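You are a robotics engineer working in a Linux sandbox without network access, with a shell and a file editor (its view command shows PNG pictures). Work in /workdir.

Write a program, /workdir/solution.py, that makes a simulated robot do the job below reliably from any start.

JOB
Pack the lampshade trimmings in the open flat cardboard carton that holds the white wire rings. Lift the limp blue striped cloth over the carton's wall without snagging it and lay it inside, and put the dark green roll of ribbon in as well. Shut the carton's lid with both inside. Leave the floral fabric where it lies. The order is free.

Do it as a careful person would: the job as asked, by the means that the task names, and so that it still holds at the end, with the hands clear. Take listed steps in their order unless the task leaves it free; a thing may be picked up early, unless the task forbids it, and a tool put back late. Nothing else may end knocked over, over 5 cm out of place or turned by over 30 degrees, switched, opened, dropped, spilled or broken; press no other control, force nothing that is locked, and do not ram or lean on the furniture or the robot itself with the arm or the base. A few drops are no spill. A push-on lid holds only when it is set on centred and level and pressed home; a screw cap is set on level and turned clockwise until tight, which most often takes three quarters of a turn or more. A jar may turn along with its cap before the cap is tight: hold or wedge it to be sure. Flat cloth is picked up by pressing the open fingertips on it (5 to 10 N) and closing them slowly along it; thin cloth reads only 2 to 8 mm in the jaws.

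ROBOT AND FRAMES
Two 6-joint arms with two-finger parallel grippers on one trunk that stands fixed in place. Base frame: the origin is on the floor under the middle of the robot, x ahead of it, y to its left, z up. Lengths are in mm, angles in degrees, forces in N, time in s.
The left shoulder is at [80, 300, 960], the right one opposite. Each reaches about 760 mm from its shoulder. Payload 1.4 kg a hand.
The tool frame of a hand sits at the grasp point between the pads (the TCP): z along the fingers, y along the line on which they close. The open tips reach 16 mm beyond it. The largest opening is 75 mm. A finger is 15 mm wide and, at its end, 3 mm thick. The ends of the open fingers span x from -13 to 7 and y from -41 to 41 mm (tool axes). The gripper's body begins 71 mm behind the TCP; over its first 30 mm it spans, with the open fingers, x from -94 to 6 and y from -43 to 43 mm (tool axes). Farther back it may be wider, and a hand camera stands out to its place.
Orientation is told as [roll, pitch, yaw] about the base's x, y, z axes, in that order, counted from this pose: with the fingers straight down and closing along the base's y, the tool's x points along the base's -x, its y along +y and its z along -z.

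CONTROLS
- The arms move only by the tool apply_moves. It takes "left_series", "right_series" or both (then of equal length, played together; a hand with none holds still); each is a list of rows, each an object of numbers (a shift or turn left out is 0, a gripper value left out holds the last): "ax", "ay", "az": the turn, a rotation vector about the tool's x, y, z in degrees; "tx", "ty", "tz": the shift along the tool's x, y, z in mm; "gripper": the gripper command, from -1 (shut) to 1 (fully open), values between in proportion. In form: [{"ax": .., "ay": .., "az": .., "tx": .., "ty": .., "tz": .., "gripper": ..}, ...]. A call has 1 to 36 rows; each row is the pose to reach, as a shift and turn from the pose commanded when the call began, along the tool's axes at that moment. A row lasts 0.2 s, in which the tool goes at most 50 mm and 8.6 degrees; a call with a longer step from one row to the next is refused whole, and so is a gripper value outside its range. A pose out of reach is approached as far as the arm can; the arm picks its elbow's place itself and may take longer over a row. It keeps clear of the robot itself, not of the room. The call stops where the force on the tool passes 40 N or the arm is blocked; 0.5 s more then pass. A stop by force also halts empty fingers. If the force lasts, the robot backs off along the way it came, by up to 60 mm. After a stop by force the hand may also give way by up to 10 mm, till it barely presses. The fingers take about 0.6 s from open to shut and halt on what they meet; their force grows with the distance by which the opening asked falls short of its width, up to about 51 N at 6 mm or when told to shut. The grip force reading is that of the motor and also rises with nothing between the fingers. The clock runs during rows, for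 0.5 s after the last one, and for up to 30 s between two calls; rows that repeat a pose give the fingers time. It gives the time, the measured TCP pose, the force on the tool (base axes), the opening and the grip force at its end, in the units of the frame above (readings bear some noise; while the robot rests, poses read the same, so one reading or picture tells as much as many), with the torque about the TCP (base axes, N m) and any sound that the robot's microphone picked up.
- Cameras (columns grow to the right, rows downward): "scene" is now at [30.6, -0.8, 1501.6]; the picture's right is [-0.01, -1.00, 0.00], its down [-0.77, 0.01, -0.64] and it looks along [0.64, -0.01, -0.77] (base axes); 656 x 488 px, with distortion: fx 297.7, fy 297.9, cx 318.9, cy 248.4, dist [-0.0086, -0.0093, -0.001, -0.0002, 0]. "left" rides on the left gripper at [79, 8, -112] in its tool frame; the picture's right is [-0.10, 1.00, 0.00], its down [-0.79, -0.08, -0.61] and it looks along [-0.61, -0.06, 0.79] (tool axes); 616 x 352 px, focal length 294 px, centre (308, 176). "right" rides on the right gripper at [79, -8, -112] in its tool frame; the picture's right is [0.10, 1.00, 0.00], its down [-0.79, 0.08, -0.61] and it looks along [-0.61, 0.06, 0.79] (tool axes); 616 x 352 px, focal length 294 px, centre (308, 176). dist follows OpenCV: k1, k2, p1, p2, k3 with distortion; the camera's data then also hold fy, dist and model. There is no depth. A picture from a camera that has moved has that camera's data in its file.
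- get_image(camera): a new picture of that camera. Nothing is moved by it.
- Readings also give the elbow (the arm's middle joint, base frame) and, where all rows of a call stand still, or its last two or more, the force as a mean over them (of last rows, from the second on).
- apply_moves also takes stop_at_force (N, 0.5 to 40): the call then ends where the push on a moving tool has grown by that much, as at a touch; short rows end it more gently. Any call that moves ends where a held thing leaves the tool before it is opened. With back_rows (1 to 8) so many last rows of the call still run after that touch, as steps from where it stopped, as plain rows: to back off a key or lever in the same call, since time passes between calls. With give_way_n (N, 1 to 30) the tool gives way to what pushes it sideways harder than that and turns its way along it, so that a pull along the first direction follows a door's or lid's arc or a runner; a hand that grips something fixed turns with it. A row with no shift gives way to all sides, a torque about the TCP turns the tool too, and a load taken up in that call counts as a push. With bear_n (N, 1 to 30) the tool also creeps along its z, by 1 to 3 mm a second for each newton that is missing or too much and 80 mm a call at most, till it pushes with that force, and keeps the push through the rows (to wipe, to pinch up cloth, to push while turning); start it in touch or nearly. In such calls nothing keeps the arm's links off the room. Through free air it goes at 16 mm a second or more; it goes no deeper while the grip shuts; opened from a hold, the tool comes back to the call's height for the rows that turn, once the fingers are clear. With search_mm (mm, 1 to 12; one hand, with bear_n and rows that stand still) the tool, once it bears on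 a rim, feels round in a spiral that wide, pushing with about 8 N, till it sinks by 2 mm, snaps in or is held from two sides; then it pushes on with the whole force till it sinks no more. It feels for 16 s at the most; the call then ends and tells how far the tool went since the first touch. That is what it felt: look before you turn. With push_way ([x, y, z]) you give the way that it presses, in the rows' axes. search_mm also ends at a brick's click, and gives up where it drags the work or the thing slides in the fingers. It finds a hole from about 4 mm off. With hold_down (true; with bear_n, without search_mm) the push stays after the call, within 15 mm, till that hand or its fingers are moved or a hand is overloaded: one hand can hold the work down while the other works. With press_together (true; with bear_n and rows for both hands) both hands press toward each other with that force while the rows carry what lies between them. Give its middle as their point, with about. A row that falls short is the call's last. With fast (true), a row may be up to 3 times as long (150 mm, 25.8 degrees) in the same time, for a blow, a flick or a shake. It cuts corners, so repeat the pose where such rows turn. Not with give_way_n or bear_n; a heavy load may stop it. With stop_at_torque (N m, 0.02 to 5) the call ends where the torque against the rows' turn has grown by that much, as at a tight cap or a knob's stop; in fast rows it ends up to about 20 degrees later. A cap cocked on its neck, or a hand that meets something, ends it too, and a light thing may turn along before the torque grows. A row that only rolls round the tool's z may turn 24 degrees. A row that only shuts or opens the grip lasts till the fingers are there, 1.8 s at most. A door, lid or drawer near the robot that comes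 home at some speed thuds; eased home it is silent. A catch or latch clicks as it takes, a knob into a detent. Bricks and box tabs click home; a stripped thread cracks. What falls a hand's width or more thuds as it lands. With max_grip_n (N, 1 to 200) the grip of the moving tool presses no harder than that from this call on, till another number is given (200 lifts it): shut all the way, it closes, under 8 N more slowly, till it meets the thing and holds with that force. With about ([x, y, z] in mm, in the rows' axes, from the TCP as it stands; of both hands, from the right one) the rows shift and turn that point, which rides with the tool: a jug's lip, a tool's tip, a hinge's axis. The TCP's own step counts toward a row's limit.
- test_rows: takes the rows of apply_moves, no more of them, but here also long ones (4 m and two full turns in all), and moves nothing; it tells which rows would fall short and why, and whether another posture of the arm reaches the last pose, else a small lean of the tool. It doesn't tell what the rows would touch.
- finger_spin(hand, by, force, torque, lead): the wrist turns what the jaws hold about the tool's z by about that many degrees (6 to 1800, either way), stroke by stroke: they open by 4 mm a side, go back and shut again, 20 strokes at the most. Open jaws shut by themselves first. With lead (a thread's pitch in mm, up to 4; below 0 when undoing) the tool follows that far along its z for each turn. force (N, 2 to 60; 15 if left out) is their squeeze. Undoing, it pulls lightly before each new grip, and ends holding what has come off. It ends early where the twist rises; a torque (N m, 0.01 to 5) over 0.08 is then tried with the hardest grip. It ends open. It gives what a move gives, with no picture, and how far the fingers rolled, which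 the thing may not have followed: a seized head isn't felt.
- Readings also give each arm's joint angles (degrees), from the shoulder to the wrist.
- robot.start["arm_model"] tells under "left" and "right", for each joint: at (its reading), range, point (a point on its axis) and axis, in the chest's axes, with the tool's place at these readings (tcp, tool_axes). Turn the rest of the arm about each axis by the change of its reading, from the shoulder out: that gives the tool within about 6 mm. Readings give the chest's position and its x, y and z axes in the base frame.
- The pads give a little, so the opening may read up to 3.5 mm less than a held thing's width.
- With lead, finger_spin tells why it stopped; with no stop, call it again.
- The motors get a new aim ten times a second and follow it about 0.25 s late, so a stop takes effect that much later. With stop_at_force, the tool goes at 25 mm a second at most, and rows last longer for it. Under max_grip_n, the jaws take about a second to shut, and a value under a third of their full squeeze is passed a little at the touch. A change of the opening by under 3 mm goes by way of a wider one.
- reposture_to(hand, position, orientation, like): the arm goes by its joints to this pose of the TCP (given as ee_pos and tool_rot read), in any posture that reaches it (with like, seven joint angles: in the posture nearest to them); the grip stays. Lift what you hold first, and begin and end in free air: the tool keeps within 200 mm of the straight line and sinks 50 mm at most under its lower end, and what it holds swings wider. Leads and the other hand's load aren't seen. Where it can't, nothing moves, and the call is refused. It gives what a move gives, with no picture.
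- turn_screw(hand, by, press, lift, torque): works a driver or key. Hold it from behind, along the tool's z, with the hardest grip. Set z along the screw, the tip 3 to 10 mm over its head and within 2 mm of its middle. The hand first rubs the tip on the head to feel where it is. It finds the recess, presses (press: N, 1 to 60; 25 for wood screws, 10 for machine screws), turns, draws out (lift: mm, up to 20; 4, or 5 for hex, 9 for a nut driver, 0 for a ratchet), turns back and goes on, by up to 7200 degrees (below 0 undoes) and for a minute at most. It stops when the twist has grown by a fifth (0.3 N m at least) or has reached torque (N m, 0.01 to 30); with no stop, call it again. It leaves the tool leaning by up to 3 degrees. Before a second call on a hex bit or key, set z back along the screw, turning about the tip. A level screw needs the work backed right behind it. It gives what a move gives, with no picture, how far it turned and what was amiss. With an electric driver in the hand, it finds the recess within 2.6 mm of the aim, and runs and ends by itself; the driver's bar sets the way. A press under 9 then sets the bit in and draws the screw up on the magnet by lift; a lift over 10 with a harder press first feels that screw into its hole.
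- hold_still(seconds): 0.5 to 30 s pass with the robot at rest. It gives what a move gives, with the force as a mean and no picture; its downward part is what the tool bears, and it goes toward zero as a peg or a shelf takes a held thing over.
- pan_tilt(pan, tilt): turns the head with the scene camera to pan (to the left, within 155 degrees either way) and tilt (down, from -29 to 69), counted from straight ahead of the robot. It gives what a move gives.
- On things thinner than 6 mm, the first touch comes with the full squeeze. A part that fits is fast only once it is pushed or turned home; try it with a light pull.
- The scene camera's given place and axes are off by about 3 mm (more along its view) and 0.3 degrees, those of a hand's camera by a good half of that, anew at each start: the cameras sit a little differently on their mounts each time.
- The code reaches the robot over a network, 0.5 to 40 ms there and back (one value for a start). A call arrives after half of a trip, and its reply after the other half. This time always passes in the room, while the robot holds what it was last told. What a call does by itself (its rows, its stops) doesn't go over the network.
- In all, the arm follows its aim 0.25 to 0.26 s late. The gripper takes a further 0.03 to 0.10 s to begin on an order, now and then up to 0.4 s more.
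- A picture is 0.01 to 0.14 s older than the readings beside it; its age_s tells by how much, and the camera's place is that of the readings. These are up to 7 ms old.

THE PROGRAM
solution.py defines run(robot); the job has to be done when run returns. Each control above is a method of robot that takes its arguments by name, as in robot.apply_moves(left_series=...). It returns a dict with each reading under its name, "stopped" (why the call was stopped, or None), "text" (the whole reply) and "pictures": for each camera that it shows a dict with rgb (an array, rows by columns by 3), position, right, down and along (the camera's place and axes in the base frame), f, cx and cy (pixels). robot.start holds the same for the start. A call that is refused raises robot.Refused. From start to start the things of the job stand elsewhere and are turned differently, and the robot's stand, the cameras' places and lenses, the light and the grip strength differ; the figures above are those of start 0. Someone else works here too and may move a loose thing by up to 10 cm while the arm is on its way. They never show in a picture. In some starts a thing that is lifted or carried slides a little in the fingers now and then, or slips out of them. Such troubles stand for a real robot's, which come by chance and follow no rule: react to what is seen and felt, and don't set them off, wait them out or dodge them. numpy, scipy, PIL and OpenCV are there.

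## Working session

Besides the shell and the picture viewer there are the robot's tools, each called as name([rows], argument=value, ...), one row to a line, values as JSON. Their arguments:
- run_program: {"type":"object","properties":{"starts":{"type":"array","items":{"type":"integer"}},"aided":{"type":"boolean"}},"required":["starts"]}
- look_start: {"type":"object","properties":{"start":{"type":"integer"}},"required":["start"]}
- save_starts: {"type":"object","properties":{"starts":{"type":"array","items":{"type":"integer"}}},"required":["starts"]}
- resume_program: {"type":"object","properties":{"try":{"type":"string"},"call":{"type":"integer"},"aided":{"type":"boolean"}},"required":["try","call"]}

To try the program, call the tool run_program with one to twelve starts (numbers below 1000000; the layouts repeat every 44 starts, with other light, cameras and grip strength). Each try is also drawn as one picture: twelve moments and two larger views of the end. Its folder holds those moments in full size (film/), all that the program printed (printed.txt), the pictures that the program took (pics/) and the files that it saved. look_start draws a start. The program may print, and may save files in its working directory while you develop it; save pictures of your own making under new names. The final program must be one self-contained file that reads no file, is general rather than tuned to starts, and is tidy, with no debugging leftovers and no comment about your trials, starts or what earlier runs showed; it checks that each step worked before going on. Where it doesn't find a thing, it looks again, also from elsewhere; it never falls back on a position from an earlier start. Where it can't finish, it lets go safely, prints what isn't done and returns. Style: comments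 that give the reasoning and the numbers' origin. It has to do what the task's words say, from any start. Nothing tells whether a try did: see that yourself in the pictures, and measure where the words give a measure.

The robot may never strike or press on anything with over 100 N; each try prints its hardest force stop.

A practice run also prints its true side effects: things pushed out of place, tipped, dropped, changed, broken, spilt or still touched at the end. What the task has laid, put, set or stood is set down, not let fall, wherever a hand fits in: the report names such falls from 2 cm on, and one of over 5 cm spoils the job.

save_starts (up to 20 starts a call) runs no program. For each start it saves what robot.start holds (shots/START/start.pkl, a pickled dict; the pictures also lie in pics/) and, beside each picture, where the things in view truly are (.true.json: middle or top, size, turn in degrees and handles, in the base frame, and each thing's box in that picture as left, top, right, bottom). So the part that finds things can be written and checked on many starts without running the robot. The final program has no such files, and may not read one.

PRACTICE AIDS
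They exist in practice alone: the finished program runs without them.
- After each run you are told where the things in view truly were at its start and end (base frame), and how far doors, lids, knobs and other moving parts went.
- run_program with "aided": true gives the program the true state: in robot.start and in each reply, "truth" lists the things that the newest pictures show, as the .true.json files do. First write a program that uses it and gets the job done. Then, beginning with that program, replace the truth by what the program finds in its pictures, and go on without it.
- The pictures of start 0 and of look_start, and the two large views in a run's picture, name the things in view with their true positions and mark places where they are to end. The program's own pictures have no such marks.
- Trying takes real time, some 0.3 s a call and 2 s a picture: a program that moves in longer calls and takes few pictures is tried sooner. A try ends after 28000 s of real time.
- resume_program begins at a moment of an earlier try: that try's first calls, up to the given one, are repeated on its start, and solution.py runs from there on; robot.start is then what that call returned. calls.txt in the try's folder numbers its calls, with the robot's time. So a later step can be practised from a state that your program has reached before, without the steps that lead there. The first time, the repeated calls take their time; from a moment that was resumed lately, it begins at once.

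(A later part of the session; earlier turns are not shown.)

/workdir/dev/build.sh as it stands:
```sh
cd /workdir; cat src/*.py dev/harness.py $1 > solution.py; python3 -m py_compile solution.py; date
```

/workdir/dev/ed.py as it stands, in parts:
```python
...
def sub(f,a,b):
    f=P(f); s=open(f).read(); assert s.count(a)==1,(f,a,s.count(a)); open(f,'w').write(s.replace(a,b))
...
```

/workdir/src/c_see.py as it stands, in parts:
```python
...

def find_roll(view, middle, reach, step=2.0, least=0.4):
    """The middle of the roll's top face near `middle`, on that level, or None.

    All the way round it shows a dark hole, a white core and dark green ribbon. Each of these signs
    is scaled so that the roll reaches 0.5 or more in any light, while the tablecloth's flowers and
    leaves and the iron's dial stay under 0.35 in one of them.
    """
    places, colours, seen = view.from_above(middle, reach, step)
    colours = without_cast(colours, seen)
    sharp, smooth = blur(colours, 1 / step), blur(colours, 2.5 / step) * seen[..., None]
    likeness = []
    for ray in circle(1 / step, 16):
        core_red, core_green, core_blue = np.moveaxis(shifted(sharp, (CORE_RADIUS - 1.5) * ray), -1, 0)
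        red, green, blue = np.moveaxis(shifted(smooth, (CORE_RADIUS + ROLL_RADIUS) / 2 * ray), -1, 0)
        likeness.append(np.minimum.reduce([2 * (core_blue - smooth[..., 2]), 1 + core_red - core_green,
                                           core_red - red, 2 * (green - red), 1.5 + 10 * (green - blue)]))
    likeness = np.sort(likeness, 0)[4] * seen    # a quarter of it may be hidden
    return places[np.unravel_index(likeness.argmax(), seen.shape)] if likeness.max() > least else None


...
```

```bash
cd /workdir && cat src/b_arm.py src/d_plan.py
```

```text
# ---------------------------------------------------------------- the arms' geometry

# Link lengths and joint ranges, from robot.start["arm_model"] (its third joint is fixed).
FOOT = np.array([60.0, 300.0, 960.0])        # the left arm's upright axis at shoulder height
SHOULDER_OUT, UPPER_ARM, FOREARM, FOREARM_SKEW, WRIST = 20.0, 264.0, 252.3, 13.77, 74.0
WRIST_TO_TCP = np.array([44.0, 0.0, 166.3])
JOINT_LOW = np.array([-148.0, -88.0, 2.0, -88.0, 2.0, -118.0])
JOINT_HIGH = np.array([173.0, 118.0, 175.0, 88.0, 178.0, 118.0])
PLATE_X, PLATE_Y, PLATE_Z = 165.0, 410.0, 893.0    # front, sides and top of the plate they stand on
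FULL_OPENING = 75.0
HAND_CAMERA = np.array([79.0, 0.0, -112.0])  # in the tool's axes
TIP = 16.0                                   # the fingertips beyond the TCP


def foot(hand):
    return FOOT * [1, SIDE[hand], 1]


def bearing(hand, point):
    """The heading from the arm's upright axis to a point."""
    d = point - foot(hand)
    return np.degrees(np.arctan2(d[..., 1], d[..., 0]))


def chain(hand, q):
    """Shoulder, elbow, wrist pitch joint, wrist centre and TCP at joints q, each with its axes."""
    s = SIDE[hand]
    plane = turn(2, -s * q[..., 0])
    upper = plane @ turn(1, q[..., 1])
    fore = upper @ turn(1, q[..., 2] - FOREARM_SKEW)
    wrist = upper @ turn(1, q[..., 2] + q[..., 3])
    tool = wrist @ turn(0, s * (90 - q[..., 4])) @ turn(2, -s * q[..., 5])
    steps = [foot(hand) + SHOULDER_OUT * plane[..., 0], UPPER_ARM * upper[..., 2],
             FOREARM * fore[..., 2], WRIST * wrist[..., 2], tool @ WRIST_TO_TCP]
    return list(zip(np.cumsum(steps, 0), (upper, fore, wrist, wrist, tool)))


def tool_pose(hand, q):
    return chain(hand, q)[-1]


def joints(hand, position, axes):
    """Joint angles for tool poses, and the slack: how far each pose is from being out of reach.

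    The slack is the least of the mm left before the arm is stretched and of the degrees left to a
    joint's end, counted as 3 mm each (about what a degree of the wrist moves the fingertips).
    """
    s = SIDE[hand]
    centre = position - axes @ WRIST_TO_TCP
    heading = bearing(hand, centre)
    plane = turn(2, heading)
    out, across, x, z = plane[..., 0], plane[..., 1], axes[..., 0], axes[..., 2]
    link = unit(z - dot(z, across)[..., None] * across)
    span = centre - WRIST * link - foot(hand) - SHOULDER_OUT * out
    length = np.linalg.norm(span, axis=-1)
    bend = np.arccos(np.clip((length**2 - UPPER_ARM**2 - FOREARM**2) / (2 * UPPER_ARM * FOREARM), -1, 1))
    shoulder = (np.arctan2(dot(span, out), span[..., 2])
                - np.arctan2(FOREARM * np.sin(bend), UPPER_ARM + FOREARM * np.cos(bend)))
    elbow = bend + np.radians(FOREARM_SKEW)
    pitch = np.arctan2(dot(link, out), link[..., 2]) % (2 * np.pi) - shoulder - elbow
    yaw = np.pi / 2 + s * np.arcsin(np.clip(dot(z, across), -1, 1))
    unrolled = np.cross(across, link)
    roll = -s * np.arctan2(dot(np.cross(unrolled, x), z), dot(unrolled, x))
    q = np.degrees(np.stack([-s * np.radians(heading), shoulder, elbow, pitch, yaw, roll], -1))
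    to_end = np.minimum(q - JOINT_LOW, JOINT_HIGH - q).min(-1)
    return q, np.minimum(UPPER_ARM + FOREARM - length, 3 * to_end)


# Spheres (x, y, z, radius) in tool axes, from the gripper's stated spans and side views of it.
# A finger's y counts outward from its pad.
FINGER = np.array([[-3, 1, 9, 7], [-8, 3, -8, 12], [-16, 4, -30, 19], [-14, 9, -58, 22],
                   [-45, 9, -58, 22], [-75, 10, -72, 23], [-4, 23, -74, 13], [-84, 23, -74, 13]], float)
PALM = np.array([[x, y, -88, 21] for x in (-12, -44, -76) for y in (-38, 38)]
                + [[-44, 0, -115, 38], [-44, 0, -155, 34], [-44, 0, -195, 36], [-80, 0, -108, 20],
                   [15, 3, -120, 11], [35, 4, -121, 11], [55, 6, -122, 11], [88, 9, -124, 21]], float)
TIP_SPHERES = 6      # the first spheres of arm_spheres(): the last 45 mm of both fingers


def arm_spheres(hand, q, opening):
    """Centres (..., n, 3) and radii (n) of spheres that cover the hand and the arm."""
    (shoulder, _), (elbow, fore), (pitch, wrist), (centre, _), (tcp, tool) = chain(hand, q)
    finger = FINGER + [0, opening / 2, 0, 0]
    fingers = np.stack([finger, finger * [1, -1, 1, 1]], 1).reshape(-1, 4)
    local = np.vstack([fingers, PALM * [1, SIDE[hand], 1, 1]])
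    crank = elbow + fore @ [-58.0, 0.0, 14.0]    # the forearm starts 60 mm beside the elbow's axis
    links = [(centre + wrist @ [-66.0, 0.0, -12.0], 43), (pitch, 42), (elbow, 55), (crank, 55)]
    links += [(crank + k * (pitch - crank), 38) for k in (0.2, 0.36, 0.52, 0.68, 0.84)]
    links += [(shoulder + k * (elbow - shoulder), 42) for k in (0.4, 0.6, 0.8)]
    on_tool = tcp[..., None, :] + local[:, :3] @ np.swapaxes(tool, -1, -2)
    return (np.concatenate([on_tool, np.stack([c for c, _ in links], -2)], -2),
            np.concatenate([local[:, 3], [r for _, r in links]]))


# ---------------------------------------------------------------- the carton

@dataclass(frozen=True)
class Carton:
    """Its own x runs along the hinge, which is on the rim at +y; its z counts from the floor."""
    x: float
    y: float
    yaw: float
    lid: float

    def to_base(self, points):
        return np.asarray(points) @ turn(2, self.yaw).T + [self.x, self.y, 0]

    def to_own(self, points):
        return (np.asarray(points) - [self.x, self.y, 0]) @ turn(2, self.yaw)

    def is_near(self, poses):
        """Whether poses (x, y, yaw) differ from its own by no more than two pictures of it may."""
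        return (np.abs(np.asarray(poses) - [self.x, self.y, self.yaw]) < [15, 15, 5]).all(-1)

    def depth_inside(self, points):
        """How far within the walls points lie, seen from above (negative outside)."""
        return ([HALF_X, HALF_Y] - np.abs(self.to_own(points)[..., :2])).min(-1)


def on_lid(along, out, angle, off=0.0):
    """In the carton's axes: a point `out` from the hinge and `off` the lid's outer face."""
    c, s = np.cos(np.radians(angle)), np.sin(np.radians(angle))
    return vectors(along, HALF_Y - out * c + off * s, RIM_Z + out * s + off * c)


@dataclass(frozen=True)
class Sill:
    """The window sill beside the table. It runs from its far corner back past the robot."""
    corner: np.ndarray
    outward: np.ndarray
    onward: np.ndarray

    def clearance(self, carton):
        """By how much the lid will pass it on its way down; negative where it would catch on it."""
        swept = grid((-HALF_X, HALF_X), np.linspace(0, LID_LENGTH, 40), np.linspace(0, carton.lid, 50))
        offsets = carton.to_base(on_lid(*swept.T)) - self.corner
        abreast = (offsets @ self.onward < 15) & (offsets[:, 2] > -8) & (offsets[:, 2] < 28)
        return np.min(-offsets[abreast] @ self.outward, initial=np.inf)


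# ---------------------------------------------------------------- planning

CLUTTER_Z = 875.0    # the iron, the tallest thing near the work, is 115 mm high


def box_distance(coordinates, low, high):
    """From points, given as one array for each coordinate, to a box; negative inside it."""
    beyond = np.array([np.maximum(a - c, c - b) for c, a, b in zip(coordinates, low, high)])
    return np.sqrt((np.maximum(beyond, 0) ** 2).sum(0)) + np.minimum(beyond.max(0), 0)


@dataclass(frozen=True)
class Room:
    """What the arms keep clear of."""
    carton: Carton
    walls: tuple          # (outward direction, distance) pairs
    sweep: float = 0.0    # after a push, the lid may be up to this much lower than last seen

    def distance(self, hand, points, lid=None):
        """From points to the carton's walls, its lid, the room's walls and the rest of the robot."""
        x, y, z = np.moveaxis(self.carton.to_own(points), -1, 0)
        gap = np.hypot(box_distance((x, y), (-HALF_X, -HALF_Y), (HALF_X, HALF_Y)), np.maximum(z - RIM_Z, 0))
        ahead, above = HALF_Y - y, z - RIM_Z
        highest = np.radians(self.carton.lid if lid is None else lid)
        a = np.clip(np.arctan2(above, ahead), highest - np.radians(self.sweep), highest)
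        in_lid = (x, ahead * np.cos(a) + above * np.sin(a), above * np.cos(a) - ahead * np.sin(a))
        # The lid counts as 10 mm thick on its inner side, where the tab stands out at its end.
        gap = np.minimum(gap, box_distance(in_lid, (-HALF_X, 0, -10), (HALF_X, LID_LENGTH, 3)))
        for box in (((-300, -PLATE_Y, 0), (PLATE_X, PLATE_Y, PLATE_Z)), PARKED_BOX[other(hand)]):
            gap = np.minimum(gap, box_distance(np.moveaxis(points, -1, 0), *box))
        for direction, distance in self.walls:
            gap = np.minimum(gap, distance - points @ direction)
        return gap


def other(hand):
    return "left" if hand == "right" else "right"


# Parked, the arms are folded near their shoulders, out of the head's view of the work.
PARKED = {"left": joints("left", vectors(260, 430, 970), attitude(33, 10))[0],
          "right": joints("right", vectors(225, -300, 960), attitude(0, 0))[0]}


def parked_box(hand):
    centres, radii = arm_spheres(hand, PARKED[hand], FULL_OPENING)
    return (centres - radii[:, None]).min(0), (centres + radii[:, None]).max(0)


PARKED_BOX = {hand: parked_box(hand) for hand in SIDE}


def short_of(value, wanted, scale):
    return (np.maximum(wanted - value, 0) / scale) ** 2


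AWKWARD = 40.0    # a way that costs this much is worth a search for a better one
UNSAFE = 100.0    # plans that cost this much are not carried out


def risk(gap, slack):
    """The cost of passing obstacles by `gap` with `slack` of reach to spare.

    The carton's place is known to about 8 mm and the hand's to as much, so 30 mm are comfortable
    and under 8 mm are not acceptable.
    """
    return (short_of(gap, 30, 5) + short_of(slack, 22, 5)
            + UNSAFE * (short_of(gap, 9, 1) + short_of(slack, 7, 1)))


def optimise(cost, low, high, size=150, rounds=14, runs=2):
    """The cheapest numbers between low and high, by the cross-entropy method, and their cost."""
    low, high = np.array(low, float), np.array(high, float)
    rng, results = np.random.default_rng(0), []
    for _ in range(runs):
        trials = rng.uniform(low, high, (4 * size, len(low)))
        trials[0] = (low + high) / 2
        for _ in range(rounds):
            costs = cost(trials)
            best = trials[np.argsort(costs)[:size // 6]]
            spread = rng.normal(size=(size, len(best))) @ (best - best.mean(0)) / np.sqrt(len(best))
            trials = np.clip(np.vstack([best, rng.choice(best[:6], size) + 0.8 * spread]), low, high)
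        results.append((best[0], costs.min()))
    return min(results, key=lambda result: result[1])


@dataclass(frozen=True)
class Thing:
    name: str
    load: tuple       # spheres (depth under the TCP, radius) that it fills while it is carried
    carry_z: float    # the TCP's height at which it passes the carton's wall with room to spare
    width: tuple      # the least and the most that the jaws read when they hold it
    release: float    # the opening that lets it go
    leans: tuple      # of the hand, worth trying for the grip


# The roll reads 63 mm, or 29 if it has fallen on its side. Gripped with the lean that a far carton
# will need, it arrives there level.
ROLL = Thing("ribbon roll", ((0, 36),), RIM_Z + 70, (20, 72), FULL_OPENING, (0, 25))
# Pinched in its middle, the cloth hangs up to 140 mm deep and stands out by some 70 mm.
CLOTH = Thing("striped cloth", ((25, 65), (85, 55)), RIM_Z + 178, (1, 20), 50.0, (0,))


@dataclass(frozen=True)
class Stroke:
    """A run of tool poses for one hand. It begins in free air and ends at the work."""
    hand: str
    positions: np.ndarray
    axes: np.ndarray
    cost: float

    def entry(self):
        return joints(self.hand, self.positions[0], self.axes[0])[0]


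def best_stroke(hand, poses, cost, low, high):
    """`poses` turns rows of numbers into runs of poses, and `cost` rates numbers and poses."""
    numbers, least = optimise(lambda x: cost(x.T, *poses(x.T[..., None])), low, high)
    positions, axes = poses(numbers[:, None])
    return Stroke(hand, positions, axes, least)


def descent(hand, bottom, top_z, swing, lean, roll, more_lean):
    """Poses straight down to `bottom`. Higher up the wrist needs more lean for the same place."""
    share = np.linspace(1, 0, 7)
    positions = bottom + UP * (share * (top_z - bottom[..., 2]))[..., None]
    axes = turn(2, bearing(hand, bottom)) @ turn(1, -more_lean * share**2) @ attitude(swing, lean, roll)
    return np.broadcast_to(positions, axes.shape[:-1]), axes


def stroke_risk(room, hand, positions, axes, opening):
    q, slack = joints(hand, positions, axes)
    centres, radii = arm_spheres(hand, q, opening)
    gaps = room.distance(hand, centres) - radii
    heights = (centres[..., 2] - radii - MAT_Z)[..., TIP_SPHERES:]
    # The table's height is known better than the carton's place, by some 12 mm.
    return risk(np.minimum(gaps.min((-2, -1)), heights.min((-2, -1)) + 12), slack.min(-1))


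def approach(positions, axes):
    """The empty hand's way to the bottom of a descent.

    It begins 125 mm up the line of the fingers and 30 mm to the camera's side, where the camera has
    the whole thing in view. The last 55 mm, from above the crumpled cloth, go straight down.
    """
    axes = np.repeat(axes[..., -1:, :, :], 5, -3)
    back = (125 * axes[..., 2] / axes[..., 2:, 2] + 30 * axes[..., 0]) * [1, 1, 0]
    share, height = np.array([[1, 0.5, 0, 0, 0], [125, 90, 55, 25, 0]])[..., None]
    return positions[..., -1:, :] + share * back + height * UP, axes


def plan_pick(room, hand, thing, place, lean=0):
    """Down onto a place with level fingertips, as near to `lean` as the reach allows."""
    def poses(x):
        return descent(hand, place + TIP * UP, thing.carry_z, x[0], x[1], 0, x[2])

    def cost(x, *lift):
        in_and_out = [np.concatenate(both, 1) for both in zip(approach(*lift), lift)]
        return (stroke_risk(room, hand, *in_and_out, FULL_OPENING)
                + (x[0] / 40) ** 2 + ((x[1] - lean) / 14) ** 2 + (lean / 20) ** 2 + (x[2] / 30) ** 2)

    return best_stroke(hand, poses, cost, (-110, -20, 0), (110, 40, 35))


def plan_put(room, hand, thing, held_up, roll_place):
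    """Down into the carton. `held_up` is what was upright in the thing, in the tool's axes.

    The roll goes in level and toward a corner, which leaves the middle to the cloth.
    """
    def poses(x):
        return descent(hand, room.carton.to_base(vectors(*x[:3])), thing.carry_z, *x[3:])

    def cost(x, positions, axes):
        total = stroke_risk(room, hand, positions, axes, thing.release) + (x[6] / 30) ** 2
        to_walls = np.array([HALF_X - np.abs(x[0]), HALF_Y - np.abs(x[1])])
        finger_slope = np.degrees(np.arcsin(axes[:, -1, 2, 1]))
        if thing is ROLL:
            tipped = np.degrees(np.arccos(np.clip(axes[:, -1, 2] @ held_up, -1, 1)))
            return (total + (tipped / 8) ** 2 + (finger_slope / 8) ** 2 + (x[4] / 40) ** 2
                    + short_of(to_walls - ROLL_RADIUS, 28, 4).sum(0) + short_of(np.hypot(x[0], x[1]), 90, 25)
                    + ((x[3] + x[5]) / 90) ** 2)
        if roll_place is not None:
            apart = np.linalg.norm((positions[:, -1] - roll_place)[:, :2], axis=-1)
            total = total + short_of(apart, 100, 20)
        return (total + short_of(to_walls, 120, 12).sum(0) + ((x[2] - lowest) / 10) ** 2
                + (x[4] / 25) ** 2 + (finger_slope / 25) ** 2 + ((x[3] + x[5]) / 90) ** 2)

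    lowest = FLOOR_Z + (TIP if thing is ROLL else 32)
    highest = lowest + (1 if thing is ROLL else 25)
    return best_stroke(hand, poses, cost, (-85, -95, lowest, -120, 0, -150, 0), (85, 95, highest, 120, 60, 150, 35))


def share_hidden(carton, place, eyes):
    """How much of the 100 mm round a place the carton hides from each eye, at half its height."""
    ring = carton.to_own(vectors(*(place[:2] + np.vstack([circle(100, 12), circle(40, 8)])).T, RIM_Z - 35))
    return hidden_by_carton(ring, carton.to_own(eyes)[..., None, :], carton.lid).mean(-1)


def plan_look(room, hand, place):
    """A pose in which the hand's camera looks down on a place, past the fingers and the lid."""
    sight = turn(1, -23)[:, 2]    # midway between the picture's top edge and the shut fingers

    def poses(x):
        axes = attitude(bearing(hand, place) + x[0], x[1], x[2])
        return place - axes @ HAND_CAMERA - x[3][..., None] * (axes @ sight), axes

    def cost(x, positions, axes):
        hidden = share_hidden(room.carton, place, (positions + axes @ HAND_CAMERA)[:, 0])
        return (stroke_risk(room, hand, positions, axes, 0) + short_of(positions[:, 0, 2], CLUTTER_Z + 45, 5)
                + 30 * hidden + 20 * (1 + axes[:, 0, 2] @ sight) + ((x[3] - 430) / 50) ** 2)

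    return best_stroke(hand, poses, cost, (-90, -25, -60, 300), (90, 40, 60, 480))


def plan_draw(room, hand, direction):
    """Shut fingertips into the carton, from where they can draw it in a direction by its wall.

    They go ahead of its centre of mass, which the open lid brings 30 mm toward the hinge, so that
    it does not turn. Also gives the way that they have to go from there till they meet the wall.
    """
    def poses(x):
        bottom = room.carton.to_base([0, 30, RIM_Z - 35 + TIP]) + x[0][..., None] * direction
        return descent(hand, bottom, CLUTTER_Z + 45, *x[1:])

    def cost(x, positions, axes):
        return (stroke_risk(room, hand, positions, axes, 0) + ((x[0] - 85) / 20) ** 2
                + (x[2] / 15) ** 2 + ((x[1] + x[3]) / 90) ** 2 + (x[4] / 30) ** 2)

    stroke = best_stroke(hand, poses, cost, (0, -120, 0, -150, 0), (90, 120, 50, 150, 35))
    centres, radii = arm_spheres(hand, joints(hand, stroke.positions[-1], stroke.axes[-1])[0], 0)
    gaps = room.distance(hand, centres + np.arange(200)[:, None, None] * direction) - radii
    return stroke, (gaps.min(1) < 0).argmax()


def plan_lid_push(room, hand, end):
    """The shut fingertips follow the lid's outer face along its arc, down to the angle `end`.

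    The crease yields to under 1 N at 200 mm from the hinge; much nearer to it the light carton would
    slide instead. Pressing home stays well inside the walls, as the carton may overhang the table.
    """
    carton, home = room.carton, end == 0
    share = np.linspace(0, 1, 11)
    angles = carton.lid + 20 + share * (end - carton.lid - 20)
    # While the lid swings it does no harm if the fingers' sides lead the tips by some degrees.
    lids = np.where(angles > carton.lid + 15, carton.lid, np.minimum(angles, carton.lid) - (3 if home else 10))
    pushing = TIP_SPHERES if home else 2 * len(FINGER)

    def poses(x):
        tips = carton.to_base(on_lid(x[0], x[1], angles, 4))
        swing, lean, roll = x[2:5] + x[5:] * share
        axes = attitude(bearing(hand, tips) + swing, lean, roll)
        return tips - TIP * axes[..., 2], axes

    def cost(x, positions, axes):
        q, slack = joints(hand, positions, axes)
        centres, radii = arm_spheres(hand, q, 0)
        gaps = room.distance(hand, centres, lids[:, None]) - radii
        gaps[:, 1:, :pushing] = np.inf
        over_clutter = np.maximum(centres[..., 2] - CLUTTER_Z, carton.depth_inside(centres) + 100) - radii
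        return (risk(np.minimum(gaps, over_clutter).min((1, 2)), slack.min(1))
                + (x[0] / 50) ** 2 + ((x[1] - 205) / 20) ** 2 + (x[2] / 50) ** 2
                + (x[3] / (30 if home else 80)) ** 2 + (x[4] / 90) ** 2 + ((x[5:] / 50) ** 2).sum(0))

    side, far = (65, 215) if home else (95, 240)
    return best_stroke(hand, poses, cost, (-side, 140, -70, 0, -120, -60, -50, -40),
                       (side, far, 70, 100, 120, 60, 50, 40))


def plan_route(room, hand, start, goal, opening, load=()):
    """Joint angles along a smooth way from start to goal that keeps clear, or None.

    The way is a cubic curve, and the search moves its two inner control points.
    """
    def curve(bends, count):
        t = np.linspace(0, 1, count)[:, None]
        return (start + t * (goal - start)
                + 3 * t * (1 - t) * ((1 - t) * bends[..., None, :6] + t * bends[..., None, 6:]))

    def gaps(q):
        centres, radii = arm_spheres(hand, q, opening)
        # Ways begin and end 30 mm over the clutter, which is enough: its height is well known.
        gap = (np.minimum(room.distance(hand, centres), centres[..., 2] - CLUTTER_Z + 20) - radii).min(-1)
        for depth, radius in load:
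            centre = tool_pose(hand, q)[0] - depth * UP
            gap = np.minimum(gap, np.minimum(room.distance(hand, centre), centre[..., 2] - RIM_Z + 20) - radius)
        return gap

    def cost(bends):
        q = curve(bends, 20)
        # Near a straight elbow or a wrist at right angles, small tool steps need large joint steps.
        slack = np.minimum(q - JOINT_LOW - [0, 0, 25, 0, 10, 0], JOINT_HIGH - [0, 0, 0, 0, 10, 0] - q).min(-1)
        gap, height = gaps(q)[:, 1:-1], tool_pose(hand, q)[0][..., 2]
        # A load stays low, so that it does not fall far if it slips.
        climb = (height.max(1) - height[:, 0]) * bool(load)
        return (short_of(gap, 40, 8).mean(1) + short_of(gap.min(1), 30, 5) + short_of(slack, 3, 0.5).sum(1)
                + (bends ** 2).sum(1) / 60 ** 2 + climb / 50)

    ends = min(gaps(start), gaps(goal))
    bends = np.zeros(12)
    if gaps(curve(bends, 80)).min() < min(ends - 1, 40):
        bends, _ = optimise(cost, [-90] * 12, [90] * 12, size=100, rounds=18)
    way = curve(bends, 80)
    return way if gaps(way).min() > min(ends - 5, 8) else None
```

```bash
cd /workdir && cat dev/harness.py dev/sum.py dev/ed.py dev/lg.sh dev/common.py
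```

```text
# ================= development harness =================
import pickle as _pk, time as _tm, sys as _sys
_run = run
_LOG = []
def _fmt(v):
    if isinstance(v, Stroke): return f'{v.hand} cost {v.cost:.1f} end {v.positions[-1].round()} lean {np.degrees(np.arccos(-v.axes[-1][2,2])):.0f} q {joints(v.hand, v.positions[-1], v.axes[-1])[0].round()}'
    if isinstance(v, Carton): return f'carton {v.x:.0f} {v.y:.0f} yaw {(v.yaw+180)%360-180:.1f} lid {v.lid:.1f}'
    if isinstance(v, np.ndarray): return str(v.round(1).tolist()) if v.size <= 12 else f'{v.shape} mean {v.reshape(-1, v.shape[-1]).mean(0).round()}' if v.ndim == 2 and v.shape[1] < 8 else str(v.shape)
    if isinstance(v, tuple): return ', '.join(map(_fmt, v))
    if isinstance(v, (float, np.floating)): return f'{v:.2f}'
    return str(v)
def _wrap(name):
    f = globals()[name]
    def g(*a, **k):
        t = _tm.process_time(); r = f(*a, **k)
        if name != 'plan_route' or r is None: _LOG.append(f'      {name}: {_fmt(r)} ({_tm.process_time() - t:.1f}s)')
        return r
    globals()[name] = g
for _n in [n for n in list(globals()) if n.startswith(('find_', 'plan_', 'fit_', 'judge_'))]: _wrap(_n)
_print = print
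def print(*a):
    _LOG.append('PRINT ' + ' '.join(map(str, a))); _print(*a)
class _Proxy:
    def __init__(s, robot):
        s._r = robot; s.start = robot.start; s.Refused = robot.Refused; s.n = 0; s.last = robot.start; s.views = []; s.tr = ''
    def __getattr__(s, name):
        def call(**k):
            s.n += 1
            fr = _sys._getframe(1); who = []
            while fr and len(who) < 5: who.append(fr.f_code.co_name); fr = fr.f_back
            who = '<'.join([w for w in who if w not in ('play', 'follow')][:2])
            try: r = getattr(s._r, name)(**k)
            except s.Refused as e:
                _LOG.append(f'{s.n} REFUSED {name} {e}'); raise
            if name == 'get_image':
                s.views.append((s.n, k['camera'], who, {a: b for a, b in s.last.items() if a.startswith(('left', 'right'))}, r.get('truth')))
                _LOG.append(f'{s.n} image {k["camera"]} {who}')
            else:
                s.last = r
                h = 'left' if 'left_series' in k or k.get('hand') == 'left' else 'right'
                extra = [l for l in r['text'].split('\n') if not l.startswith(('left', 'right', 'chest', 'head', 'clock'))]
                _LOG.append(f"{s.n} t={r['clock']:.1f} {who} {h[0]} {r[h+'_ee_pos']} F{r[h+'_force']} w {r[h+'_width']} g {r[h+'_grasp_force']} {r['stopped'] or ''} {extra or ''}")
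            if r.get('truth'):
                T = {x['name']: x for x in r['truth']}
                tr = '; '.join(f"{n.split()[-1]} " + (str(T[n]['now']) if 'now' in T[n] else f"{[int(c) for c in T[n]['centre']]} {T[n].get('tilt', T[n].get('top_z'))} {min([p[2] for p in T[n].get('own_corners', []) + T[n].get('corners', [])], default='')}") for n in ('ribbon roll', 'striped rag', 'ring carton', 'ring carton lid') if n in T)
                if tr != s.tr: _LOG.append('         TRUE ' + tr); s.tr = tr
            return r
        return call
def run(robot):
    p = _Proxy(robot)
    try: _run(p)
    finally:
        open('log.txt', 'w').write('\n'.join(_LOG) + '\n'); _pk.dump(p.views, open('views.pkl', 'wb'))
import sys,glob,re
for r in sorted(glob.glob('/workdir/runs/'+sys.argv[1])):
    L=open(r+'/log.txt').read().split('\n')
    pr=[l[6:].replace('Trying again: ','')[:60] for l in L if l.startswith('PRINT') and 'The roll and' not in l]
    roll=[m.group(1) for l in L if (m:=re.search(r'TRUE roll (\[.*?\] \d+)',l))]
    cart=[eval(m.group(1)) for l in L if 'TRUE' in l and (m:=re.search(r'carton (\[.*?\])',l))]
    hang=[m.group(1) for l in L if (m:=re.search(r'find_hang: (-?\d+)',l))]
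    low=[int(m.group(2)) for l in L if (m:=re.search(r'rag \[-?\d+, -?\d+, (\d+)\] [\d.]+ (\d+)',l)) and int(m.group(1))>900]
    print(r.split('_start')[1],'roll',roll[-1:],'carton moved',[a-b for a,b in zip(cart[-1],cart[0])][:2] if cart else '','draws',sum('shift<clear_sill' in l for l in L)//2,'looks',sum('<hand_views' in l for l in L if 'image' in l),'hang',hang,'low',min(low,default=''),'click',sum('click' in l for l in L),pr)
def P(f): return f if f.startswith('/') else '/workdir/src/'+{'a':'a_head','b':'b_arm','c':'c_see','d':'d_plan','e':'e_move','f':'f_job'}[f]+'.py'
def sub(f,a,b):
    f=P(f); s=open(f).read(); assert s.count(a)==1,(f,a,s.count(a)); open(f,'w').write(s.replace(a,b))
def cut(f,a,b,new):
    f=P(f); s=open(f).read(); i=s.index(a); j=s.index(b,i) if b else len(s); old=s[i:j]; open(f,'w').write(s[:i]+new+s[j:]); return old
grep -v -E "image|lower_to_touch|settle_at|draw_back" /workdir/runs/$1/log.txt | sed -E 's/ F\[[^]]*\]//; s/ q \[[^]]*\]//; s/ \([0-9.]+s\)//; s/\.[0-9]([],])/\1/g; s/^ +/ /; s/  +/ /g' | cut -c1-${2:-170}
import glob,pickle,json,sys,time
for f in sorted(glob.glob('/workdir/src/*.py')): exec(compile(open(f).read().replace('    evidence, length, carton = max(','    globals().update(FITS=fits); evidence, length, carton = max('),f,'exec'))
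def load(s):
    d=pickle.load(open(f'/workdir/shots/{s}/start.pkl','rb'))
    T={}
    for c in ('left','right','scene'):
        try: T.update({x['name']:x for x in json.load(open(f'/workdir/shots/{s}/pics/000_{c}.true.json'))['things']})
        except FileNotFoundError: pass
    return d,T
def getq(d,h): return np.delete(np.array(d[h+'_joint angles'],float),2)
class Fake:
    Refused=Exception
    def __init__(s,readings,pics): s.start={'pictures':{'scene':{'position':[30,0,1500]}},**readings}; s.pics=pics
    def get_image(s,camera): return {'pictures':s.pics}
def sview(d,cam='scene',pic=None):
    j=Job(Fake(d,{cam:pic} if pic else d['pictures']))
    return j.head_view() if cam=='scene' else j.hand_view(j.arms[cam])
def loadpic(f):
    p=json.load(open(f.replace('.png','.json')))
    p['rgb']=cv2.imread(f)[:,:,::-1].copy()
    return p
def runviews(pattern):
    """(run, call no, camera, who, view, truth, readings, file) for each picture of the runs"""
    for r in sorted(glob.glob('/workdir/runs/'+pattern)):
        try: V=pickle.load(open(r+'/views.pkl','rb'))
        except FileNotFoundError: continue
        F=[f for f in sorted(glob.glob(r+'/pics/*.png')) if '/000_' not in f]
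        assert len(F)==len(V),r
        T={}
        for (n,cam,who,rd,tr),f in zip(V,F):
            T={**T,**{x['name']:x for x in tr or []}}
            yield r.split('/')[-1].replace('_start','/'),n,cam,who.split('<')[-1],(lambda rd=rd,cam=cam,f=f: sview(rd,cam,loadpic(f))),T,rd,f
```

```bash
cd /workdir/dev && python3 - <<'E'
from ed import *
sub('c','least=0.4):','least=0.46):')
sub('c','so that the roll reaches 0.5 or more in any light','so that the roll reaches 0.55 or more in any light')
sub('c','stay under 0.35 in one','stay under 0.4 in one')
E
cd .. && sh dev/build.sh
```

```text
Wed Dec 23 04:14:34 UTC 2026
```

run_program(starts=[49,75,46,47,52,54], aided=true)

```text
start 49: the program ran to its end; ended at 187 s after 104 calls; force stops 0; side effects: none; picture: runs/014_start49/film.png
truly, at the start (base frame, mm): ribbon roll middle [338.0, 117.0, 786.0], turned 57.0 degrees; ring carton middle [605.0, -100.0, 798.0], turned 133.0 degrees; striped rag middle [483.0, 204.0, 788.0], its own corners [[428.0, 187.0, 773.0], [434.0, 160.0, 798.0], [543.0, 116.0, 782.0], [440.0, 216.0, 782.0]], 27% lying open; ring carton lid middle [480.0, -219.0, 972.0], turned to 105.1 degrees (shut 0.0, open 120.0); wool pressing mat middle [346.0, 347.0, 766.0], turned -45.0 degrees; floral fabric piece middle [250.0, 387.0, 773.0], its own corners [[28.0, 411.0, 772.0], [278.0, 186.0, 772.0], [451.0, 357.0, 780.0], [203.0, 581.0, 772.0]], 100% lying open; iron rest middle [566.0, 368.0, 779.0], turned 135.0 degrees; wire ring middle [597.0, -96.0, 768.0], turned -5.0 degrees; wire ring middle [611.0, -103.0, 765.0], turned -47.0 degrees; iron dial middle [769.0, 192.0, 807.0], turned to 0.0 degrees (shut 0.0, open 240.0); craft iron middle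 [758.0, 204.0, 817.0], turned 132.0 degrees; small spray bottle trigger middle [672.0, 614.0, 940.0], turned to -0.0 degrees (shut 0.0, open 20.0); small spray bottle middle [700.0, 601.0, 872.0], turned -25.0 degrees
truly, at the end (base frame, mm): ribbon roll middle [533.0, -58.0, 777.0], turned 44.0 degrees; ring carton middle [589.0, -81.0, 798.0], turned 135.0 degrees; striped rag middle [626.0, -83.0, 777.0], its own corners [[656.0, -20.0, 764.0], [607.0, -17.0, 786.0], [534.0, -129.0, 766.0], [648.0, -29.0, 776.0]], 29% lying open; ring carton lid middle [593.0, -77.0, 838.0], turned to -0.0 degrees (shut 0.0, open 120.0); floral fabric piece middle [250.0, 387.0, 773.0], its own corners [[28.0, 411.0, 772.0], [278.0, 186.0, 772.0], [451.0, 357.0, 780.0], [203.0, 581.0, 772.0]], 100% lying open; wool pressing mat middle [346.0, 347.0, 766.0], turned -45.0 degrees; iron rest middle [566.0, 368.0, 779.0], turned 135.0 degrees
truly, parts that move: ring carton lid turns from 0 (shut) to 120 (open) degrees: 105.1 at the start, -0 to 106 on the way, -0 at the end; iron dial turns from 0 (shut) to 240 (open) degrees: 0 at the start, 0 to 0 on the way, 0 at the end; small spray bottle trigger turns from 0 (shut) to 20 (open) degrees: -0 at the start, -0 to -0 on the way, -0 at the end
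Trying again: a finger has come down on the roll
The roll and the cloth are in the carton, and its lid is shut.

start 75: the program ran to its end; ended at 161 s after 84 calls; force stops 0; side effects: none; picture: runs/014_start75/film.png
truly, at the start (base frame, mm): ribbon roll middle [402.0, 37.0, 786.0], turned -48.0 degrees; ring carton middle [585.0, -97.0, 798.0], turned 113.0 degrees; striped rag middle [483.0, 204.0, 788.0], its own corners [[428.0, 187.0, 773.0], [434.0, 160.0, 798.0], [543.0, 116.0, 782.0], [440.0, 216.0, 782.0]], 27% lying open; ring carton lid middle [426.0, -165.0, 972.0], turned to 105.1 degrees (shut 0.0, open 120.0); wool pressing mat middle [346.0, 347.0, 766.0], turned -45.0 degrees; floral fabric piece middle [250.0, 387.0, 773.0], its own corners [[28.0, 411.0, 772.0], [278.0, 186.0, 772.0], [451.0, 357.0, 780.0], [203.0, 581.0, 772.0]], 100% lying open; iron rest middle [566.0, 368.0, 779.0], turned 135.0 degrees; iron dial middle [771.0, 191.0, 807.0], turned to 0.0 degrees (shut 0.0, open 240.0); craft iron middle [760.0, 203.0, 817.0], turned 132.0 degrees; small spray bottle trigger middle [672.0, 614.0, 940.0], turned to -0.0 degrees (shut 0.0, open 20.0); wire ring middle [578.0, -90.0, 768.0], turned -25.0 degrees; wire ring middle [589.0, -101.0, 765.0], turned -67.0 degrees; small spray bottle middle [700.0, 601.0, 872.0], turned -25.0 degrees
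truly, at the end (base frame, mm): ring carton middle [576.0, -80.0, 798.0], turned 115.0 degrees; striped rag middle [602.0, -60.0, 784.0], its own corners [[684.0, -32.0, 779.0], [590.0, -13.0, 764.0], [539.0, -76.0, 765.0], [608.0, -8.0, 771.0]], 26% lying open; ring carton lid middle [581.0, -78.0, 838.0], turned to -0.0 degrees (shut 0.0, open 120.0); floral fabric piece middle [250.0, 387.0, 773.0], its own corners [[28.0, 411.0, 772.0], [278.0, 186.0, 772.0], [451.0, 357.0, 780.0], [203.0, 581.0, 772.0]], 100% lying open; wool pressing mat middle [346.0, 347.0, 766.0], turned -45.0 degrees; iron rest middle [566.0, 368.0, 779.0], turned 135.0 degrees; stiffener bottle middle [-1.0, 694.0, 844.0], turned -70.0 degrees
truly, parts that move: ring carton lid turns from 0 (shut) to 120 (open) degrees: 105.1 at the start, -0 to 105.5 on the way, -0 at the end; iron dial turns from 0 (shut) to 240 (open) degrees: 0 at the start, 0 to 0 on the way, 0 at the end; small spray bottle trigger turns from 0 (shut) to 20 (open) degrees: -0 at the start, -0 to -0 on the way, -0 at the end
The roll and the cloth are in the carton, and its lid is shut.

start 46: the program ran to its end; ended at 146 s after 80 calls; force stops 0; side effects: none; picture: runs/014_start46/film.png
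truly, at the start (base frame, mm): ribbon roll middle [223.0, 127.0, 786.0], turned 126.0 degrees; ring carton middle [556.0, -25.0, 798.0], turned 142.0 degrees; striped rag middle [413.0, 204.0, 788.0], its own corners [[357.0, 187.0, 773.0], [364.0, 160.0, 798.0], [472.0, 116.0, 782.0], [369.0, 216.0, 782.0]], 27% lying open; ring carton lid middle [451.0, -161.0, 972.0], turned to 105.1 degrees (shut 0.0, open 120.0); iron rest middle [495.0, 368.0, 779.0], turned 135.0 degrees; wool pressing mat middle [276.0, 347.0, 766.0], turned -45.0 degrees; floral fabric piece middle [180.0, 387.0, 773.0], its own corners [[-43.0, 411.0, 772.0], [207.0, 186.0, 772.0], [381.0, 357.0, 780.0], [133.0, 581.0, 772.0]], 100% lying open; iron dial middle [699.0, 192.0, 807.0], turned to 0.0 degrees (shut 0.0, open 240.0); craft iron middle [688.0, 204.0, 817.0], turned 132.0 degrees; wire ring middle [548.0, -22.0, 768.0], turned 4.0 degrees; small spray bottle middle [629.0, 601.0, 872.0], turned -25.0 degrees; wire ring middle [563.0, -27.0, 765.0], turned -38.0 degrees
truly, at the end (base frame, mm): ribbon roll middle [614.0, 18.0, 782.0], turned 16.0 degrees; ring carton middle [558.0, -24.0, 798.0], turned 142.0 degrees; striped rag middle [552.0, -39.0, 787.0], its own corners [[577.0, -10.0, 765.0], [518.0, 10.0, 765.0], [507.0, -102.0, 771.0], [498.0, -1.0, 764.0]], 24% lying open; ring carton lid middle [561.0, -20.0, 838.0], turned to -0.0 degrees (shut 0.0, open 120.0); floral fabric piece middle [180.0, 387.0, 773.0], its own corners [[-43.0, 411.0, 772.0], [207.0, 186.0, 772.0], [381.0, 357.0, 780.0], [133.0, 581.0, 772.0]], 100% lying open; wool pressing mat middle [276.0, 347.0, 766.0], turned -45.0 degrees; iron rest middle [495.0, 368.0, 779.0], turned 135.0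 degrees; small spray bottle trigger middle [602.0, 614.0, 940.0], turned to -0.0 degrees (shut 0.0, open 20.0); small spray bottle middle [629.0, 601.0, 872.0], turned -25.0 degrees
truly, parts that move: ring carton lid turns from 0 (shut) to 120 (open) degrees: 105.1 at the start, -0 to 105.2 on the way, -0 at the end; iron dial turns from 0 (shut) to 240 (open) degrees: 0 at the start, 0 to 0 on the way, 0 at the end; small spray bottle trigger turns from 0 (shut) to 20 (open) degrees: -0 at the start, -0 to -0 on the way, -0 at the end
The roll and the cloth are in the carton, and its lid is shut.

start 47: the program ran to its end; ended at 162 s after 89 calls; force stops 0; side effects: none; picture: runs/014_start47/film.png
truly, at the start (base frame, mm): ribbon roll middle [327.0, 64.0, 786.0], turned -153.0 degrees; ring carton middle [516.0, -49.0, 798.0], turned -45.0 degrees; striped rag middle [413.0, 204.0, 788.0], its own corners [[357.0, 187.0, 773.0], [363.0, 160.0, 798.0], [472.0, 116.0, 782.0], [369.0, 216.0, 782.0]], 27% lying open; ring carton lid middle [638.0, 73.0, 972.0], turned to 105.0 degrees (shut 0.0, open 120.0); iron rest middle [495.0, 368.0, 779.0], turned 135.0 degrees; wool pressing mat middle [276.0, 347.0, 766.0], turned -45.0 degrees; floral fabric piece middle [180.0, 387.0, 773.0], its own corners [[-43.0, 411.0, 772.0], [207.0, 186.0, 772.0], [381.0, 357.0, 780.0], [133.0, 581.0, 772.0]], 100% lying open; iron dial middle [699.0, 192.0, 807.0], turned to 0.0 degrees (shut 0.0, open 240.0); craft iron middle [688.0, 204.0, 817.0], turned 132.0 degrees; wire ring middle [511.0, -47.0, 765.0], turned 135.0 degrees; wire ring middle [522.0, -52.0, 768.0], turned 175.0 degrees; small spray bottle middle [629.0, 601.0,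 872.0], turned -25.0 degrees
truly, at the end (base frame, mm): ring carton middle [517.0, -50.0, 798.0], turned -45.0 degrees; striped rag middle [532.0, -40.0, 781.0], its own corners [[482.0, -87.0, 764.0], [499.0, -95.0, 794.0], [609.0, -91.0, 769.0], [484.0, -40.0, 778.0]], 26% lying open; ring carton lid middle [513.0, -54.0, 838.0], turned to -0.0 degrees (shut 0.0, open 120.0); floral fabric piece middle [180.0, 387.0, 773.0], its own corners [[-43.0, 411.0, 772.0], [207.0, 186.0, 772.0], [381.0, 356.0, 780.0], [133.0, 581.0, 772.0]], 100% lying open; wool pressing mat middle [276.0, 347.0, 766.0], turned -45.0 degrees; iron rest middle [495.0, 368.0, 779.0], turned 135.0 degrees; small spray bottle trigger middle [602.0, 614.0, 940.0], turned to -0.0 degrees (shut 0.0, open 20.0); small spray bottle middle [629.0, 601.0, 872.0], turned -25.0 degrees; wire ring middle [511.0, -48.0, 765.0], turned 135.0 degrees; wire ring middle [522.0, -53.0, 769.0], turned 175.0 degrees
truly, parts that move: ring carton lid turns from 0 (shut) to 120 (open) degrees: 105 at the start, -0 to 105.1 on the way, -0 at the end; iron dial turns from 0 (shut) to 240 (open) degrees: 0 at the start, 0 to 0 on the way, 0 at the end; small spray bottle trigger turns from 0 (shut) to 20 (open) degrees: -0 at the start, -0 to -0 on the way, -0 at the end
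Trying again: the ribbon roll is no longer where it was
The roll and the cloth are in the carton, and its lid is shut.

start 52: the program ran to its end; ended at 143 s after 84 calls; force stops 0; side effects: none; picture: runs/014_start52/film.png
truly, at the start (base frame, mm): ribbon roll middle [291.0, 93.0, 786.0], turned -11.0 degrees; ring carton middle [569.0, -14.0, 798.0], turned 138.0 degrees; striped rag middle [413.0, 204.0, 788.0], its own corners [[357.0, 187.0, 773.0], [364.0, 160.0, 798.0], [472.0, 116.0, 782.0], [369.0, 216.0, 782.0]], 27% lying open; ring carton lid middle [453.0, -143.0, 972.0], turned to 105.1 degrees (shut 0.0, open 120.0); iron rest middle [495.0, 368.0, 779.0], turned 135.0 degrees; wool pressing mat middle [276.0, 347.0, 766.0], turned -45.0 degrees; floral fabric piece middle [180.0, 387.0, 773.0], its own corners [[-43.0, 411.0, 772.0], [207.0, 186.0, 772.0], [381.0, 357.0, 780.0], [133.0, 581.0, 772.0]], 100% lying open; iron dial middle [699.0, 192.0, 807.0], turned to 0.0 degrees (shut 0.0, open 240.0); craft iron middle [688.0, 204.0, 817.0], turned 132.0 degrees; wire ring middle [560.0, -11.0, 768.0], turned 0.0 degrees; wire ring middle [574.0, -17.0, 765.0], turned -42.0 degrees; small spray bottle middle [629.0, 601.0, 872.0], turned -25.0 degrees
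truly, at the end (base frame, mm): ribbon roll middle [509.0, 4.0, 779.0], turned -2.0 degrees; ring carton middle [569.0, -14.0, 798.0], turned 138.0 degrees; striped rag middle [595.0, -8.0, 786.0], its own corners [[598.0, 32.0, 768.0], [550.0, 33.0, 779.0], [531.0, -71.0, 765.0], [576.0, 42.0, 791.0]], 24% lying open; ring carton lid middle [572.0, -10.0, 838.0], turned to -0.0 degrees (shut 0.0, open 120.0); floral fabric piece middle [180.0, 387.0, 773.0], its own corners [[-43.0, 411.0, 772.0], [207.0, 186.0, 772.0], [381.0, 357.0, 780.0], [133.0, 581.0, 772.0]], 100% lying open; wool pressing mat middle [276.0, 347.0, 766.0], turned -45.0 degrees; iron rest middle [495.0, 368.0, 779.0], turned 135.0 degrees; small spray bottle trigger middle [602.0, 614.0, 940.0], turned to -0.0 degrees (shut 0.0, open 20.0); small spray bottle middle [629.0, 601.0, 872.0], turned -25.0 degrees
truly, parts that move: ring carton lid turns from 0 (shut) to 120 (open) degrees: 105.1 at the start, -0 to 105.1 on the way, -0 at the end; iron dial turns from 0 (shut) to 240 (open) degrees: 0 at the start, 0 to 0 on the way, 0 at the end; small spray bottle trigger turns from 0 (shut) to 20 (open) degrees: -0 at the start, -0 to -0 on the way, -0 at the end
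The roll and the cloth are in the carton, and its lid is shut.

start 54: the program ran to its end; ended at 154 s after 83 calls; force stops 0; side effects: none; picture: runs/014_start54/film.png
truly, at the start (base frame, mm): ribbon roll middle [329.0, 43.0, 786.0], turned 15.0 degrees; ring carton middle [538.0, -74.0, 798.0], turned -57.0 degrees; striped rag middle [413.0, 204.0, 788.0], its own corners [[357.0, 187.0, 773.0], [364.0, 160.0, 798.0], [472.0, 116.0, 782.0], [369.0, 216.0, 782.0]], 27% lying open; ring carton lid middle [684.0, 19.0, 972.0], turned to 105.1 degrees (shut 0.0, open 120.0); iron rest middle [495.0, 368.0, 779.0], turned 135.0 degrees; wool pressing mat middle [276.0, 347.0, 766.0], turned -45.0 degrees; floral fabric piece middle [180.0, 387.0, 773.0], its own corners [[-43.0, 411.0, 772.0], [207.0, 186.0, 772.0], [381.0, 357.0, 780.0], [133.0, 581.0, 772.0]], 100% lying open; iron dial middle [700.0, 191.0, 807.0], turned to 0.0 degrees (shut 0.0, open 240.0); wire ring middle [533.0, -70.0, 765.0], turned 123.0 degrees; craft iron middle [689.0, 203.0, 817.0], turned 132.0 degrees; wire ring middle [546.0, -80.0, 768.0], turned 165.0 degrees; small spray bottle middle [629.0, 601.0, 872.0], turned -25.0 degrees
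truly, at the end (base frame, mm): ribbon roll middle [466.0, -92.0, 782.0], turned -33.0 degrees; ring carton middle [538.0, -74.0, 798.0], turned -57.0 degrees; striped rag middle [556.0, -72.0, 780.0], its own corners [[515.0, -137.0, 764.0], [561.0, -146.0, 794.0], [660.0, -48.0, 784.0], [512.0, -92.0, 774.0]], 29% lying open; ring carton lid middle [534.0, -77.0, 838.0], turned to -0.0 degrees (shut 0.0, open 120.0); floral fabric piece middle [180.0, 387.0, 773.0], its own corners [[-43.0, 411.0, 772.0], [207.0, 186.0, 772.0], [381.0, 357.0, 780.0], [133.0, 581.0, 772.0]], 100% lying open; wool pressing mat middle [276.0, 347.0, 766.0], turned -45.0 degrees; iron rest middle [495.0, 368.0, 779.0], turned 135.0 degrees; small spray bottle trigger middle [602.0, 614.0, 940.0], turned to -0.0 degrees (shut 0.0, open 20.0); small spray bottle middle [629.0, 601.0, 872.0], turned -25.0 degrees; wire ring middle [533.0, -70.0, 765.0], turned 123.0 degrees; wire ring middle [546.0, -80.0, 768.0], turned 165.0 degrees
truly, parts that move: ring carton lid turns from 0 (shut) to 120 (open) degrees: 105.1 at the start, -0 to 105.2 on the way, -0 at the end; iron dial turns from 0 (shut) to 240 (open) degrees: 0 at the start, 0 to 0 on the way, 0 at the end; small spray bottle trigger turns from 0 (shut) to 20 (open) degrees: -0 at the start, -0 to -0 on the way, -0 at the end
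The roll and the cloth are in the carton, and its lid is shut.
```

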